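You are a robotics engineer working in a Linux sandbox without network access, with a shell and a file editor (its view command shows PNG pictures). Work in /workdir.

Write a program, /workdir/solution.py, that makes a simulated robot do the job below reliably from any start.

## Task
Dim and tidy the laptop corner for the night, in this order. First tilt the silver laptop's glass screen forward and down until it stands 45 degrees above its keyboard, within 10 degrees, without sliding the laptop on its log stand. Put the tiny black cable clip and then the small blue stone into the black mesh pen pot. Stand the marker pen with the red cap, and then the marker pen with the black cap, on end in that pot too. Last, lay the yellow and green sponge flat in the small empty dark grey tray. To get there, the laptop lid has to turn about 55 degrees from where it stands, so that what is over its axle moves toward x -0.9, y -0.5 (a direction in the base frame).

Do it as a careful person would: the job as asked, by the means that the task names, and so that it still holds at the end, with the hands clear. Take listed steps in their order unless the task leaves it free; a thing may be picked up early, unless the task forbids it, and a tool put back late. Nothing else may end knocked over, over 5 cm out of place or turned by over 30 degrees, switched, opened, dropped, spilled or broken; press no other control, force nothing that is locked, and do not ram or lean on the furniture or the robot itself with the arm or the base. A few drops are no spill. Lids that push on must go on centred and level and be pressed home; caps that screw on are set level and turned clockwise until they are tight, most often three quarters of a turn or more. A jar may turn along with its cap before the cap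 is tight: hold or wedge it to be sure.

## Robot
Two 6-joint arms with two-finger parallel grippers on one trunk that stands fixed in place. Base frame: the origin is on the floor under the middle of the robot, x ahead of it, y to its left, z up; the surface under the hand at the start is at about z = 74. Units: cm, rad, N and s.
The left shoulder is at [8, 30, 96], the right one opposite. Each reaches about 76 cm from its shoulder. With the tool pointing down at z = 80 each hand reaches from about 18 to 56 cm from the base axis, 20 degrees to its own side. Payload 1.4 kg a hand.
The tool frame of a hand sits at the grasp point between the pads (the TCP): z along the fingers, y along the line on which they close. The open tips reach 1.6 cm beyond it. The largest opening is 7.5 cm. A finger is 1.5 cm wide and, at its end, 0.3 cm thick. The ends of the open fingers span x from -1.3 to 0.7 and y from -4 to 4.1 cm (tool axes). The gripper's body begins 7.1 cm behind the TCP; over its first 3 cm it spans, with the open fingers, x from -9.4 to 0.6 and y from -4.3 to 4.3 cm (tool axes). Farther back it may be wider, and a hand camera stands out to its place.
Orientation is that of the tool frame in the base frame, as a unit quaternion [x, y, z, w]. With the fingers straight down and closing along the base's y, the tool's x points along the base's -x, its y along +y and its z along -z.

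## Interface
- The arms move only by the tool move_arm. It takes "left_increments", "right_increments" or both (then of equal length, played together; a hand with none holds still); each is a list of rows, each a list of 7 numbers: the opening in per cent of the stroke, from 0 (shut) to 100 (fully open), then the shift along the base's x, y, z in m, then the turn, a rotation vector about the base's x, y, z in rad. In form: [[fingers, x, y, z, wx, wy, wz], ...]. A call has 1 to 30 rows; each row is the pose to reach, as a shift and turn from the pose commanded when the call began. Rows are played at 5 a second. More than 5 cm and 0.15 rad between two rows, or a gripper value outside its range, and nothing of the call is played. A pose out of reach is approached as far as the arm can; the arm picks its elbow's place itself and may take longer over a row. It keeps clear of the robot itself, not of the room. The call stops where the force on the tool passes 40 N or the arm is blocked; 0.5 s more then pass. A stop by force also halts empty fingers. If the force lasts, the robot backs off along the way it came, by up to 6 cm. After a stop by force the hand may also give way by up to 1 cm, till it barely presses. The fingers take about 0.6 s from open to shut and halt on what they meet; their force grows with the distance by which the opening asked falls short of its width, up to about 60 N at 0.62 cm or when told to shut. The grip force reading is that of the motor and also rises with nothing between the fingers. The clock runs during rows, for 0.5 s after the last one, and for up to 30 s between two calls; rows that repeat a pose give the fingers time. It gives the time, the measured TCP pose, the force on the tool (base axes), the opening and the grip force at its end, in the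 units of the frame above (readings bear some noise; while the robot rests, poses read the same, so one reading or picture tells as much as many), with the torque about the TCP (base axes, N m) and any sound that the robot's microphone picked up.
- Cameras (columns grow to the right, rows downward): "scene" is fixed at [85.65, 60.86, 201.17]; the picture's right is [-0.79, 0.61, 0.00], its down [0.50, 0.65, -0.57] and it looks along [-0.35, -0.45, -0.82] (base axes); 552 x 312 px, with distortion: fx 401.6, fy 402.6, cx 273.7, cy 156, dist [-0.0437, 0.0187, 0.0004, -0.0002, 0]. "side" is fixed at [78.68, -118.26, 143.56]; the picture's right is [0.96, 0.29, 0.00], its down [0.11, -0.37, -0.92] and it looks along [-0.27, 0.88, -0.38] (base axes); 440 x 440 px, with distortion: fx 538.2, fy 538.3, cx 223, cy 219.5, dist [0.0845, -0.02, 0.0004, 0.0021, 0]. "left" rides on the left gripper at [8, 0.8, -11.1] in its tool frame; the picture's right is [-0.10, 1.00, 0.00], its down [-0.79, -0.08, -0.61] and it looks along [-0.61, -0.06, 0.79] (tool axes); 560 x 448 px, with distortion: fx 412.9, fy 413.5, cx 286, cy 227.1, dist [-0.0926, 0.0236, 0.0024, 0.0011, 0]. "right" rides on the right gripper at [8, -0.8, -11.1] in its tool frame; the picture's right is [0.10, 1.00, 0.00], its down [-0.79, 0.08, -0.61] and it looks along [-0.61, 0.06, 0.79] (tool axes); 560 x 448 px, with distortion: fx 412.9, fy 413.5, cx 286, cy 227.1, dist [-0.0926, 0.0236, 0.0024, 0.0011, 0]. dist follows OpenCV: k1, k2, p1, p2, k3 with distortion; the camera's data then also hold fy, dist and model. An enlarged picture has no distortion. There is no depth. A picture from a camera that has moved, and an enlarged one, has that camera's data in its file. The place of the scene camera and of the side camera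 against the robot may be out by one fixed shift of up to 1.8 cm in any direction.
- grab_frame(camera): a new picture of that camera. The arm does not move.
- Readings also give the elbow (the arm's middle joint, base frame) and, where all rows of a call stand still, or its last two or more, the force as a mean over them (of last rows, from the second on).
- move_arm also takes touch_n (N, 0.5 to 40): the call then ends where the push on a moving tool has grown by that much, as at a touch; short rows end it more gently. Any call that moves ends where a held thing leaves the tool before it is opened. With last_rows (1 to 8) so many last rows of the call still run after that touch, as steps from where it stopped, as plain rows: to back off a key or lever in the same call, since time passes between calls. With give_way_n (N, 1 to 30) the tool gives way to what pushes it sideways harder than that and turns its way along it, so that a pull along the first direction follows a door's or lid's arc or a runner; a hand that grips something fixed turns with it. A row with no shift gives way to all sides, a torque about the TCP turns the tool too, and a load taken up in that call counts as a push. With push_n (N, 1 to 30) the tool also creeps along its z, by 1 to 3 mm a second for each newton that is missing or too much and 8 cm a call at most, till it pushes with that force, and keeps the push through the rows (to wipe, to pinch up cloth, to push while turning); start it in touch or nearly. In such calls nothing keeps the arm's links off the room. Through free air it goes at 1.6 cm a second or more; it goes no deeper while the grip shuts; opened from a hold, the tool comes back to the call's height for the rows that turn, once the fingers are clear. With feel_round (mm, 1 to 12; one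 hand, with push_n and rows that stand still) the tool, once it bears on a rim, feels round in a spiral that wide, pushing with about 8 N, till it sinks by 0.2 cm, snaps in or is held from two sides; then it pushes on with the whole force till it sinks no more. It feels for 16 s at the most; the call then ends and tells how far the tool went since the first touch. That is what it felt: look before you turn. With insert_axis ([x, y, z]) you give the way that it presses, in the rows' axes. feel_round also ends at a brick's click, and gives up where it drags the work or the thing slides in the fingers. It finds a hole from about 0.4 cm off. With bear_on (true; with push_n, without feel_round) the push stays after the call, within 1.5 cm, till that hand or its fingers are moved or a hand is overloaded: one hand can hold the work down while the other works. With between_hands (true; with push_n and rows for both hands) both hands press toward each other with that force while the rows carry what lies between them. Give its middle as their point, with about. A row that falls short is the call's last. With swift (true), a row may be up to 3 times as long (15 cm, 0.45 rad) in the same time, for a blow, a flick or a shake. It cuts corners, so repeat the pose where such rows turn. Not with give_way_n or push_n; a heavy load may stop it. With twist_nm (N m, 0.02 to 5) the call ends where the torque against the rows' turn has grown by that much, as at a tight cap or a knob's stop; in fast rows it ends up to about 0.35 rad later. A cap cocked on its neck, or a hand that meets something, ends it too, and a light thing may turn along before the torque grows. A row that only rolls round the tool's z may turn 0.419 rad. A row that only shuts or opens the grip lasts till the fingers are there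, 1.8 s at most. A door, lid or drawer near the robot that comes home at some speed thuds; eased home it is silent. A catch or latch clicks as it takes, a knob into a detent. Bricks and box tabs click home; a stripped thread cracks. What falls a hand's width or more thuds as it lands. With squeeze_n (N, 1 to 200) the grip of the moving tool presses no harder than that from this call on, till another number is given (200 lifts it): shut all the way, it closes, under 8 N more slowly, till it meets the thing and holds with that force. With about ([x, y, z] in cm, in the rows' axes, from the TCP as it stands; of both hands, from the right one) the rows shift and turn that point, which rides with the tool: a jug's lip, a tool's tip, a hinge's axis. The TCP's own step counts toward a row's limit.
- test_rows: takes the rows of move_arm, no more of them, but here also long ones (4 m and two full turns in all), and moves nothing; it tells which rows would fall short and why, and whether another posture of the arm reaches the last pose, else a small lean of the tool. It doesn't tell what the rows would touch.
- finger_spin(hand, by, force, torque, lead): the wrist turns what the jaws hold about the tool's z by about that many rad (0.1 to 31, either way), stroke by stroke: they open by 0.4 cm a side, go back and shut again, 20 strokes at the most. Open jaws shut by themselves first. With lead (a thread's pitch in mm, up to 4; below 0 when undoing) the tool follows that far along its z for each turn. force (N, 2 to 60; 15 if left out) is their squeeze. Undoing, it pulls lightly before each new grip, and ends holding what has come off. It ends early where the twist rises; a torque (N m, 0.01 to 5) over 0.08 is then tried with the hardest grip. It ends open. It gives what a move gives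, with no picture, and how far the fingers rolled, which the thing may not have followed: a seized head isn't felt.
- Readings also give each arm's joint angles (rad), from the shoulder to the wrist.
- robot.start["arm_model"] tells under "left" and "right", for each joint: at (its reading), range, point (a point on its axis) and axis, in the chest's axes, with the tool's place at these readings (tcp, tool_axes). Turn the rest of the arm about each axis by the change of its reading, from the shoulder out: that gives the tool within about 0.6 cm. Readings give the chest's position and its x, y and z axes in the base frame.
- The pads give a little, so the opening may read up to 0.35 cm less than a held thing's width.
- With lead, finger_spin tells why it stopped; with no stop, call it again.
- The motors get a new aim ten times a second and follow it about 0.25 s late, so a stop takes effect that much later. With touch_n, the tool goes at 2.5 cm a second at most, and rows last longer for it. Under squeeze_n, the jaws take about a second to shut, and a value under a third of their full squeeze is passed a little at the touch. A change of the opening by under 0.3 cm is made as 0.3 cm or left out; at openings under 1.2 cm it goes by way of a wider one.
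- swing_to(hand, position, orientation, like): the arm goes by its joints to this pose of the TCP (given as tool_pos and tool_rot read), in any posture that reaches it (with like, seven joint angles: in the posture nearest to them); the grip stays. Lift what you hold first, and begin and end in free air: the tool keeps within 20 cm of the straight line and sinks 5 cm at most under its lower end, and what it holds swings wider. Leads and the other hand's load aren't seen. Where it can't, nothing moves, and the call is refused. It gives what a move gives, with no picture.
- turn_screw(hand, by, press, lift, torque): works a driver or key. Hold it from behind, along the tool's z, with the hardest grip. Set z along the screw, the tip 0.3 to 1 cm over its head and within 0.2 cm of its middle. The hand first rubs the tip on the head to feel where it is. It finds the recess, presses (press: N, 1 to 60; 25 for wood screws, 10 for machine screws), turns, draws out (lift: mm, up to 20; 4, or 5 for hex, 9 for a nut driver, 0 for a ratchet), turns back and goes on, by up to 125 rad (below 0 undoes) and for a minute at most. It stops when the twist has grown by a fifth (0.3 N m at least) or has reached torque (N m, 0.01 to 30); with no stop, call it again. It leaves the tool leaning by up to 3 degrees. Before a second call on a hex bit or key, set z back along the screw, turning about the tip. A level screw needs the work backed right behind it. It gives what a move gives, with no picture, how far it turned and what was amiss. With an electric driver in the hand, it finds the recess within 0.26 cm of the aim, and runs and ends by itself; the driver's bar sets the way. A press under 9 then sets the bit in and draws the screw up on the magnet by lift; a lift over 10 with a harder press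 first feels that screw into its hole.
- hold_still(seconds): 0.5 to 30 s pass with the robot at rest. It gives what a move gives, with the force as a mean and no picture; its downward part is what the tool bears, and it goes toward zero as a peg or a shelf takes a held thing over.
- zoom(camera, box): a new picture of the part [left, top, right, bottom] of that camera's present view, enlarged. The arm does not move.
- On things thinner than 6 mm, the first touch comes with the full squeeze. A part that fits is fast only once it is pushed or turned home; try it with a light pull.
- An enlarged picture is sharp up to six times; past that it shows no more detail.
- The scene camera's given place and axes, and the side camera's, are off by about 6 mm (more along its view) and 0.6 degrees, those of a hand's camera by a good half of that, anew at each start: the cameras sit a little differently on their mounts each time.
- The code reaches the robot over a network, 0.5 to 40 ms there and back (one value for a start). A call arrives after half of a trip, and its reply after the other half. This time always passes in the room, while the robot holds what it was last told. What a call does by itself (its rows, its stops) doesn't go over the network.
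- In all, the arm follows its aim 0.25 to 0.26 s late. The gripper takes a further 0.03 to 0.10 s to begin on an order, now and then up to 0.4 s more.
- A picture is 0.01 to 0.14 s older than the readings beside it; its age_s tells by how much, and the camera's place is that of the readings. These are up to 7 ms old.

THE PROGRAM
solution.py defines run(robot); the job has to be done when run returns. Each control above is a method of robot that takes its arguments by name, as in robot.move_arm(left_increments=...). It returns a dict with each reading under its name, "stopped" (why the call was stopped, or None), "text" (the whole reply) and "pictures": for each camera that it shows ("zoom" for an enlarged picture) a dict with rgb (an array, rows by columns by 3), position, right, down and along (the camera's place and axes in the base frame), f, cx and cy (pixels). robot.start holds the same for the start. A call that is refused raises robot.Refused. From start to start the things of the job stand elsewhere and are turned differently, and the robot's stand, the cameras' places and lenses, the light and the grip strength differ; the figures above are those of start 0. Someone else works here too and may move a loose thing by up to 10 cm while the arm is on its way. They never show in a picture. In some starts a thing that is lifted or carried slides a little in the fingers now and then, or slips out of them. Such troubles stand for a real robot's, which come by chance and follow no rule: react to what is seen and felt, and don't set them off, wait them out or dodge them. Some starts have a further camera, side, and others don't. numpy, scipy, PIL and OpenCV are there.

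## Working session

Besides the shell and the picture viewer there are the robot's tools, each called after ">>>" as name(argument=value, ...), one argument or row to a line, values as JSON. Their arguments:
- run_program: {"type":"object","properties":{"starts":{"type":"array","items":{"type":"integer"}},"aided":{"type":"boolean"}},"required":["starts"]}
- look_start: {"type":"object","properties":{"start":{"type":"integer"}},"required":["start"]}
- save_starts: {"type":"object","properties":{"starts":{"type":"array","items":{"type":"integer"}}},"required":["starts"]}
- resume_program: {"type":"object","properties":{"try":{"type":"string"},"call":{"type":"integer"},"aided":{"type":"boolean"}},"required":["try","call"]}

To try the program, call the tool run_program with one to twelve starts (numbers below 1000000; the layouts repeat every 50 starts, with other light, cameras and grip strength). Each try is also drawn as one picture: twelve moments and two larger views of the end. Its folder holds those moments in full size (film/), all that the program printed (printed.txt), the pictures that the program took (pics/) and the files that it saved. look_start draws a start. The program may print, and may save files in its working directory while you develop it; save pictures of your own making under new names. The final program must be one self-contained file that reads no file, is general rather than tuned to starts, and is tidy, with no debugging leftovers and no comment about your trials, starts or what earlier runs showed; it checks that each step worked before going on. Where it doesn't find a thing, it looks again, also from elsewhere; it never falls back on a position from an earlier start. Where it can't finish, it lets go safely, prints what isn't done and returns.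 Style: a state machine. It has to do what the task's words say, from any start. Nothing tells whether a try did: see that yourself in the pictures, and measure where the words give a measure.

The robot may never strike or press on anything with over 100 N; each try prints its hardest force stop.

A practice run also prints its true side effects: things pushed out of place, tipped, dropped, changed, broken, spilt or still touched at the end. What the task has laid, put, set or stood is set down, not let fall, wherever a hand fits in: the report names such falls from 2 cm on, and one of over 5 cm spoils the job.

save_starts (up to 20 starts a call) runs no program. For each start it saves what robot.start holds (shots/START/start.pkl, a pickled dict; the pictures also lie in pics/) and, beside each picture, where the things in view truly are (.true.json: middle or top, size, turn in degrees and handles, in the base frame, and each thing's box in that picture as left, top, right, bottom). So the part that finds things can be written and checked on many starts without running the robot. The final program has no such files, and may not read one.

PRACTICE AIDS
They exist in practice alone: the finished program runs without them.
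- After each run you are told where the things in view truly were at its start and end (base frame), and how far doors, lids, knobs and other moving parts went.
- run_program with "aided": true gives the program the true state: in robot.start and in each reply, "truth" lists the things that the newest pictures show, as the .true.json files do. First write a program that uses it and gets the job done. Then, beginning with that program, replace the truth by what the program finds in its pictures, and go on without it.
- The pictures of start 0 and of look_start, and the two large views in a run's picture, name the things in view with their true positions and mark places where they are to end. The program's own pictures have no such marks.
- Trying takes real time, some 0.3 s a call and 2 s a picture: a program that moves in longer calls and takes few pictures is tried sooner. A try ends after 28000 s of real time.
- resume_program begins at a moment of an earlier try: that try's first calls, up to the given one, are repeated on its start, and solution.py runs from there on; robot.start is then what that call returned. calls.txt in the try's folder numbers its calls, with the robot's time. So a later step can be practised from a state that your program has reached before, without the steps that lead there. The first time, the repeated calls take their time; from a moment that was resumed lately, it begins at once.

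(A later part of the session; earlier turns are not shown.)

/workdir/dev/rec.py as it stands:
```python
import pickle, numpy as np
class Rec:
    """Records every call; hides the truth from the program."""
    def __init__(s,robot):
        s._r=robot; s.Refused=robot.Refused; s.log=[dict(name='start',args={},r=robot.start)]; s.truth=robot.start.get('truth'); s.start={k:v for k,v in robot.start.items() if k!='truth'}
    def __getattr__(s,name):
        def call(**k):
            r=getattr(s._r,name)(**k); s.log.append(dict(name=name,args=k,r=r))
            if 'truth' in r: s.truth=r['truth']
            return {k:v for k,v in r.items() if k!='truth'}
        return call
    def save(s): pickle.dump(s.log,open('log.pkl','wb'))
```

```bash
cd /workdir && wc -l src/*.py && cat build.sh && cat dev/wrap.py
```

```text
  110 src/p1_geometry.py
  218 src/p2_arm.py
  553 src/p3_vision.py
  157 src/p4_scene.py
  359 src/p5_plans.py
  389 src/p6_job.py
 1786 total
#!/bin/sh
cd /workdir; cat src/p*.py > main.py; python3 -c "import ast;ast.parse(open('main.py').read())"
if [ "$1" = final ]; then cp main.py solution.py; else cp dev/wrap.py solution.py; fi
import sys,time,traceback,pickle; sys.path[:0]=['/workdir','/workdir/dev']
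import numpy as np, main
from main import *
from rec import Rec
from off import true_things
np.set_printoptions(precision=2,suppress=True,linewidth=170)
def run(robot):
    R=Rec(robot); job=Job(R); t0=time.process_time()
    def traced(name):
        f=getattr(job,name)
        def g():
            print(f'[{len(R.log)-1} t{[o["r"]["time"] for o in R.log if "time" in o["r"]][-1]:.0f}] {name}')
            R.log[-1].setdefault('states',[]).append(name); return f()
        setattr(job,name,g)
    for s in State:
        if s is not State.DONE: traced(s.name.lower())
    look=job.look
    def look2(arm):
        v=look(arm); h=job.hold
        R.log[-1]['ctx']=dict(side=arm.side,errors=arm.errors.copy(),mount=arm.mount,leeway=arm.mount_leeway,hold=h and (h.kind.name,h.pose,h.foot,h.width),things={k.name:t.state.copy() for k,t in job.scene.things.items()})
        return v
    job.look=look2
    try: job.run()
    except Exception: print(traceback.format_exc())
    print('cpu',round(time.process_time()-t0),'calls',len(R.log)); R.save()
```

```bash
cd /workdir && cat src/p1_geometry.py src/p2_arm.py
```

```text
"""Dim and tidy the laptop corner for the night.

The left hand tilts the laptop's lid. The right hand then puts the clip and the stone into the
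pen pot, stands the two markers in it and lays the sponge in the tray.

Things are found by fitting their outlines in the pictures of the hand cameras. All pictures are
adjusted together with the errors of the arms' joints, so the arms calibrate themselves as they
look. A state machine (class Job) runs the steps and checks each before it goes on.

Lengths are in cm, angles in rad; a pose is a 4 x 4 matrix in the base frame.
"""
from dataclasses import dataclass, replace
from enum import Enum, auto
from functools import lru_cache
from itertools import islice, product

import cv2
import numpy as np
from scipy import fft
from scipy.optimize import least_squares
from scipy.spatial.transform import Rotation

DEG = np.pi / 180
UP = np.array([0.0, 0.0, 1.0])
DESK = 74.0


# --------------------------------------------------------------------------------- geometry

def turn(x=0.0, y=0.0, z=0.0):
    """The pose that turns by this rotation vector."""
    pose = np.eye(4)
    pose[:3, :3] = cv2.Rodrigues(np.array([x, y, z], float))[0]
    return pose


def shift(x=0.0, y=0.0, z=0.0):
    """The pose that shifts by this vector."""
    pose = np.eye(4)
    pose[:3, 3] = x, y, z
    return pose


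def apply(pose, points):
    return np.asarray(points, float) @ pose[:3, :3].T + pose[:3, 3]


def invert(pose):
    back = np.eye(4)
    back[:3, :3] = pose[:3, :3].T
    back[:3, 3] = -pose[:3, 3] @ pose[:3, :3]
    return back


def placed(pose, point, at=(0, 0, 0)):
    """The pose with the same orientation whose local point `at` lies on `point`."""
    return shift(*(point - apply(pose, at))) @ pose


def difference(start, end):
    """The shift and the rotation vector, in base axes, that lead from one pose to another."""
    rotation = Rotation.from_matrix(end[:3, :3] @ start[:3, :3].T)
    return np.r_[end[:3, 3] - start[:3, 3], rotation.as_rotvec()]


def moved(pose, step):
    """The pose after such a shift and rotation vector."""
    return placed(turn(*step[3:]) @ pose, pose[:3, 3] + step[:3])


def wrapped(angle, period=2 * np.pi):
    return (angle + period / 2) % period - period / 2


def toward(heading):
    return np.array([np.cos(heading), np.sin(heading), 0.0])


def derivative(pose_of, values):
    """How a pose shifts and turns with each of the values that it depends on (6 x n)."""
    pose, step = pose_of(values), 1e-3
    columns = [difference(pose, pose_of(values + step * unit)) for unit in np.eye(len(values))]
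    return np.array(columns).T / step


def pointing(heading, tilt=0.0, roll=0.0):
    """Fingers down, then tilted toward a heading, then rolled about their own direction."""
    return turn(z=heading) @ turn(y=np.pi - tilt) @ turn(z=roll)


def slab(length, width, radius, bottom, top, x=0.0, steps=4):
    """The corner points of a box with rounded upright edges."""
    ring = [(x + sx * (length / 2 - radius) + radius * np.cos(angle),
             sy * (width / 2 - radius) + radius * np.sin(angle))
            for quarter, (sx, sy) in enumerate(((1, 1), (-1, 1), (-1, -1), (1, -1)))
            for angle in (quarter + np.linspace(0, 1, steps)) * np.pi / 2]
    return np.array([(*point, z) for z in (bottom, top) for point in ring])


def disc(radius, bottom, top):
    return slab(2 * radius, 2 * radius, radius, bottom, top, steps=8)


def rod(start, end, radius, height):
    """Points round both ends of a cylinder that lies along x."""
    angles = np.linspace(0, 2 * np.pi, 16, endpoint=False)
    return np.array([(x, radius * np.cos(a), height + radius * np.sin(a))
                     for x in (start, end) for a in angles])


# ------------------------------------------------------------------------------------- arms

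UPPER_ARM, FOREARM, WRIST, ELBOW_BEND = 26.4, 25.22, 7.39, 0.2402
WRIST_TO_TCP = np.array([4.36, 0.0, 16.65])
JOINT_LOW = np.array([-2.5, -1.45, 0.36, -1.49, -1.49, -2.03])
JOINT_HIGH = np.array([2.5, 2.0, 2.95, 1.49, 1.49, 2.03])
STROKE = 7.5
TOUCH = 18.0                         # N; the joints' friction alone reads nearly as much
TIP = 1.6
# Sections through a finger in tool axes: z, x of its hollow edge, thickness. Its straight edge
# lies at FINGER_EDGE.
FINGER = ((TIP, -0.75, 0.3), (0.5, -1.7, 0.6), (-1.5, -3.4, 1.0), (-3.5, -5.5, 1.6),
          (-4.6, -7.2, 2.0), (-5.4, -9.7, 2.4), (-7.1, -9.7, 2.5))
FINGER_EDGE = 0.7

# How far an arm may be expected to differ from its readings.
JOINT_OFFSET = np.array([0.6, 0.6, 0.6, 2.5, 2.5, 2.5]) * DEG
JOINT_SAG = np.array([0.0, 0.005, 0.008, 0.03, 0.03, 0.0]) * DEG      # per cm of the hand's lever
JOINT_PLAY = 0.15 * DEG
BASE_SHIFT, MOUNT_TURN, MOUNT_SHIFT = 0.5, 0.4 * DEG, 0.4
ARM_ERRORS = 21


@lru_cache(maxsize=None)
def hand_spheres(width, sign):
    """Spheres (x, y, z, radius) in tool axes that fill the fingers, the gripper's body and its camera."""
    heights, edges, thicknesses = np.array(FINGER[::-1]).T
    spheres = []
    for z in (1.35, 0.6, -0.3, -1.3, -2.5, -3.8, -5.0, -6.3):
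        edge, radius = np.interp(z, heights, edges), np.interp(z, heights, thicknesses) / 2
        across = np.linspace(edge + radius, FINGER_EDGE - radius, int((FINGER_EDGE - edge) / 1.8) + 2)
        spheres += [(x, side * (width / 2 + radius), z, radius) for x in across for side in (-1, 1)]
    spheres += [(x, y, -8.6, 1.7) for x in (-8, -5.6, -3.2, -0.8) for y in (-3, 0, 3)]
    spheres += [(-WRIST_TO_TCP[0], 0, z, 3.6) for z in (-12, -15)]
    spheres += [(x, -0.8 * sign, -12.6, 1.2) for x in (0, 2.5, 5)] + [(8.3, -0.8 * sign, -12.9, 2.1)]
    return np.array(spheres)


class Setback(Exception):
    """A step did not go as planned; the state machine decides what to do about it."""


class Obstructed(Setback):
    """A move was stopped by a force."""


class Arm:
    """One arm: its kinematics, corrected by the errors found so far, and its moves."""

    def __init__(self, robot, side):
        self.robot, self.side = robot, side
        self.sign = 1 if side == "right" else -1
        self.base = np.array([6.0, -30.0 * self.sign, 96.0])
        self.errors = np.zeros(ARM_ERRORS)
        self.opening = STROKE
        self.read(robot.start)
        self.home = self.joints
        self.home_place = self.nominal(self.home)[:3, 3]
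        picture = robot.start["pictures"][side]
        camera = shift(*picture["position"])
        axes = np.array([picture["right"], picture["down"], picture["along"]]).T
        camera[:3, :3] = Rotation.from_matrix(axes).as_matrix()
        self.mount = invert(self.nominal(self.home)) @ camera
        self.lens = np.array([[picture["f"], 0, picture["cx"]],
                              [0, picture.get("fy", picture["f"]), picture["cy"]], [0, 0, 1]])
        self.picture_size = picture["rgb"].shape[:2]
        self.mount_leeway = MOUNT_SHIFT
        self.base_shift = np.zeros(3)
        self.desk_colour = np.array([140.0, 138.0, 128.0])

    def read(self, reply):
        angles = reply[self.side + "_joint angles"]
        self.joints = np.array([self.sign * angles[0], angles[1], angles[3], angles[4],
                                self.sign * (angles[5] - np.pi / 2), self.sign * angles[6]])
        self.width = reply[self.side + "_width"]
        self.force = np.array(reply[self.side + "_ft_force"])

    def links(self, joints):
        """The frames of the six joints by the drawing, from the shoulder out."""
        pan = shift(*self.base) @ turn(z=joints[0])
        shoulder = pan @ shift(x=2.0) @ turn(y=joints[1])
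        elbow = shoulder @ shift(z=UPPER_ARM) @ turn(y=joints[2] - ELBOW_BEND)
        pitch = elbow @ shift(z=FOREARM) @ turn(y=joints[3] + ELBOW_BEND)
        yaw = pitch @ shift(z=WRIST) @ turn(x=joints[4])
        return pan, shoulder, elbow, pitch, yaw, yaw @ turn(z=joints[5])

    def nominal(self, joints):
        """The tool's pose by the drawing, as the robot reads it."""
        return self.links(joints)[-1] @ shift(*WRIST_TO_TCP)

    def slack(self, joints, errors):
        """By how much the joints truly differ from their readings."""
        links = self.links(joints)
        hand = apply(links[-1], (0, 0, 8))
        levers = np.zeros(6)
        for index, axis in ((1, 1), (2, 1), (3, 1), (4, 0)):
            (ax, ay), (dx, dy) = links[index][:2, axis], hand[:2] - links[index][:2, 3]
            levers[index] = ay * dx - ax * dy
        return JOINT_OFFSET * errors[:6] + JOINT_SAG * levers * errors[6:12]

    def drift(self, errors):
        """The shift of the whole arm; its readings are about right in the home pose."""
        home = self.nominal(self.home + self.slack(self.home, errors))[:3, 3]
        return self.home_place - home + BASE_SHIFT * errors[12:15]

    def calibrate(self, errors):
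        self.errors, self.base_shift = errors, self.drift(errors)

    def tool(self, joints=None, play=0.0, errors=None):
        """The tool's true pose at these readings (the present ones if none are given)."""
        joints = self.joints if joints is None else joints
        drift = self.base_shift if errors is None else self.drift(errors)
        slack = self.slack(joints, self.errors if errors is None else errors)
        return shift(*drift) @ self.nominal(joints + slack + JOINT_PLAY * play)

    def camera_mount(self, errors=None):
        """The camera's true pose in tool axes."""
        errors = self.errors if errors is None else errors
        return shift(*self.mount_leeway * errors[18:21]) @ turn(*MOUNT_TURN * errors[15:18]) @ self.mount

    def solve(self, pose):
        """The readings at which the tool truly has this pose, or None if it is out of reach."""
        wrist = apply(pose, -WRIST_TO_TCP) - self.base - self.base_shift
        pan = np.arctan2(wrist[1], wrist[0])
        axes = turn(z=-pan) @ pose
        pitch = np.arctan2(axes[0, 2], axes[2, 2]) % (2 * np.pi)
        out = np.hypot(wrist[0], wrist[1]) - 2.0 - WRIST * np.sin(pitch)
        high = wrist[2] - WRIST * np.cos(pitch)
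        cosine = (out ** 2 + high ** 2 - UPPER_ARM ** 2 - FOREARM ** 2) / (2 * UPPER_ARM * FOREARM)
        if abs(cosine) > 1:
            return None
        bend = np.arccos(cosine)
        lift = np.arctan2(out, high) - np.arctan2(FOREARM * np.sin(bend), UPPER_ARM + FOREARM * cosine)
        joints = np.array([pan, lift, bend + ELBOW_BEND, pitch - lift - bend - ELBOW_BEND,
                           -np.arcsin(np.clip(axes[1, 2], -1, 1)), np.arctan2(axes[1, 0], axes[1, 1])])
        if np.any(joints < JOINT_LOW - 0.15) or np.any(joints > JOINT_HIGH + 0.15):
            return None
        joints = joints - self.slack(joints, self.errors)
        return joints if np.all(joints > JOINT_LOW) and np.all(joints < JOINT_HIGH) else None

    def skin(self, joints, width):
        """Spheres (x, y, z, radius) that fill the hand, from the fingertips back, and the forearm."""
        links = self.links(joints + self.slack(joints, self.errors))
        hand = hand_spheres(round(width, 1), self.sign)
        tool = links[-1] @ shift(*WRIST_TO_TCP)
        elbow, wrist = links[2][:3, 3], links[3][:3, 3]
        forearm = [links[4][:3, 3], *np.linspace(wrist, elbow, 6)]
        return np.r_[np.c_[apply(tool, hand[:, :3]) + self.base_shift, hand[:, 3]],
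                     np.c_[forearm + self.base_shift, np.full(len(forearm), 4.0)]]

    def straight(self, start, end):
        """The joint path of a straight move between two poses, or None if it is out of reach."""
        step = difference(start, end)
        count = int(max(np.linalg.norm(step[:3]) / 2.5, np.linalg.norm(step[3:]) / 0.1)) + 1
        path = [self.solve(moved(start, step * k / count)) for k in range(1, count + 1)]
        return None if any(joints is None for joints in path) else path

    def subdivide(self, start, path, pace):
        """The joint path in steps that move the tool by no more than `pace` each."""
        steps = []
        for end in path:
            probes = [self.nominal(start + t * (end - start)) for t in np.linspace(0, 1, 5)]
            moves = np.array([difference(a, b) for a, b in zip(probes, probes[1:])]) * 4
            count = int(max(np.linalg.norm(moves[:, :3], axis=1).max() / pace,
                            np.linalg.norm(moves[:, 3:], axis=1).max() / 0.12)) + 1
            steps += [start + (end - start) * k / count for k in range(1, count + 1)]
            start = end
        return steps

    def play(self, poses, **options):
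        """One call of move_arm through these poses of the drawing."""
        here = self.nominal(self.joints)
        rows = [[100 * self.opening / STROKE, *difference(here, pose) * [.01, .01, .01, 1, 1, 1]]
                for pose in poses]
        reply = self.robot.move_arm(**{self.side + "_increments": np.array(rows).tolist()}, **options)
        self.read(reply)
        if reply["stopped"]:
            raise (Obstructed if "force" in reply["stopped"] else Setback)(reply["stopped"])

    def follow(self, path, pace=3.5, **options):
        """Moves along a joint path."""
        while path:
            steps = self.subdivide(self.joints, path, pace)
            self.play([self.nominal(joints) for joints in steps[:30]], **options)
            path = steps[30:]

    def slide(self, pose, within=None, pace=2.5, **options):
        """Moves the tool straight to a pose and, if asked, corrects it till it is within so many cm."""
        for _ in range(4 if within else 1):
            path = self.straight(self.tool(), pose)
            if path is None:
                raise Setback("a pose is out of reach")
            self.follow(path, pace, **options)
            if within and np.linalg.norm(self.tool()[:3, 3] - pose[:3, 3]) < within:
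                return

    def lower(self, pose, within=0.3, pace=1.2):
        """Slides gently to a pose and tells by how much it fell short. Where something is in the way,
        it takes back the strain that the soft joints have built up."""
        strain, short = np.zeros(6), np.inf
        for _ in range(4):
            try:
                self.slide(pose, pace=pace, touch_n=TOUCH)
                strain += difference(self.tool(), pose)
            except Obstructed:
                strain[:] = 0
            before, short = short, np.linalg.norm(self.tool()[:3, 3] - pose[:3, 3])
            if short < within or short > max(0.6, before - 0.2):
                break
        if short > 0.6:
            self.slide(moved(self.tool(), -0.7 * strain))
        return short

    def grip(self, opening, **options):
        self.opening = float(np.clip(opening, 0, STROKE))
        self.play([self.nominal(self.joints)] * 4, **options)
```

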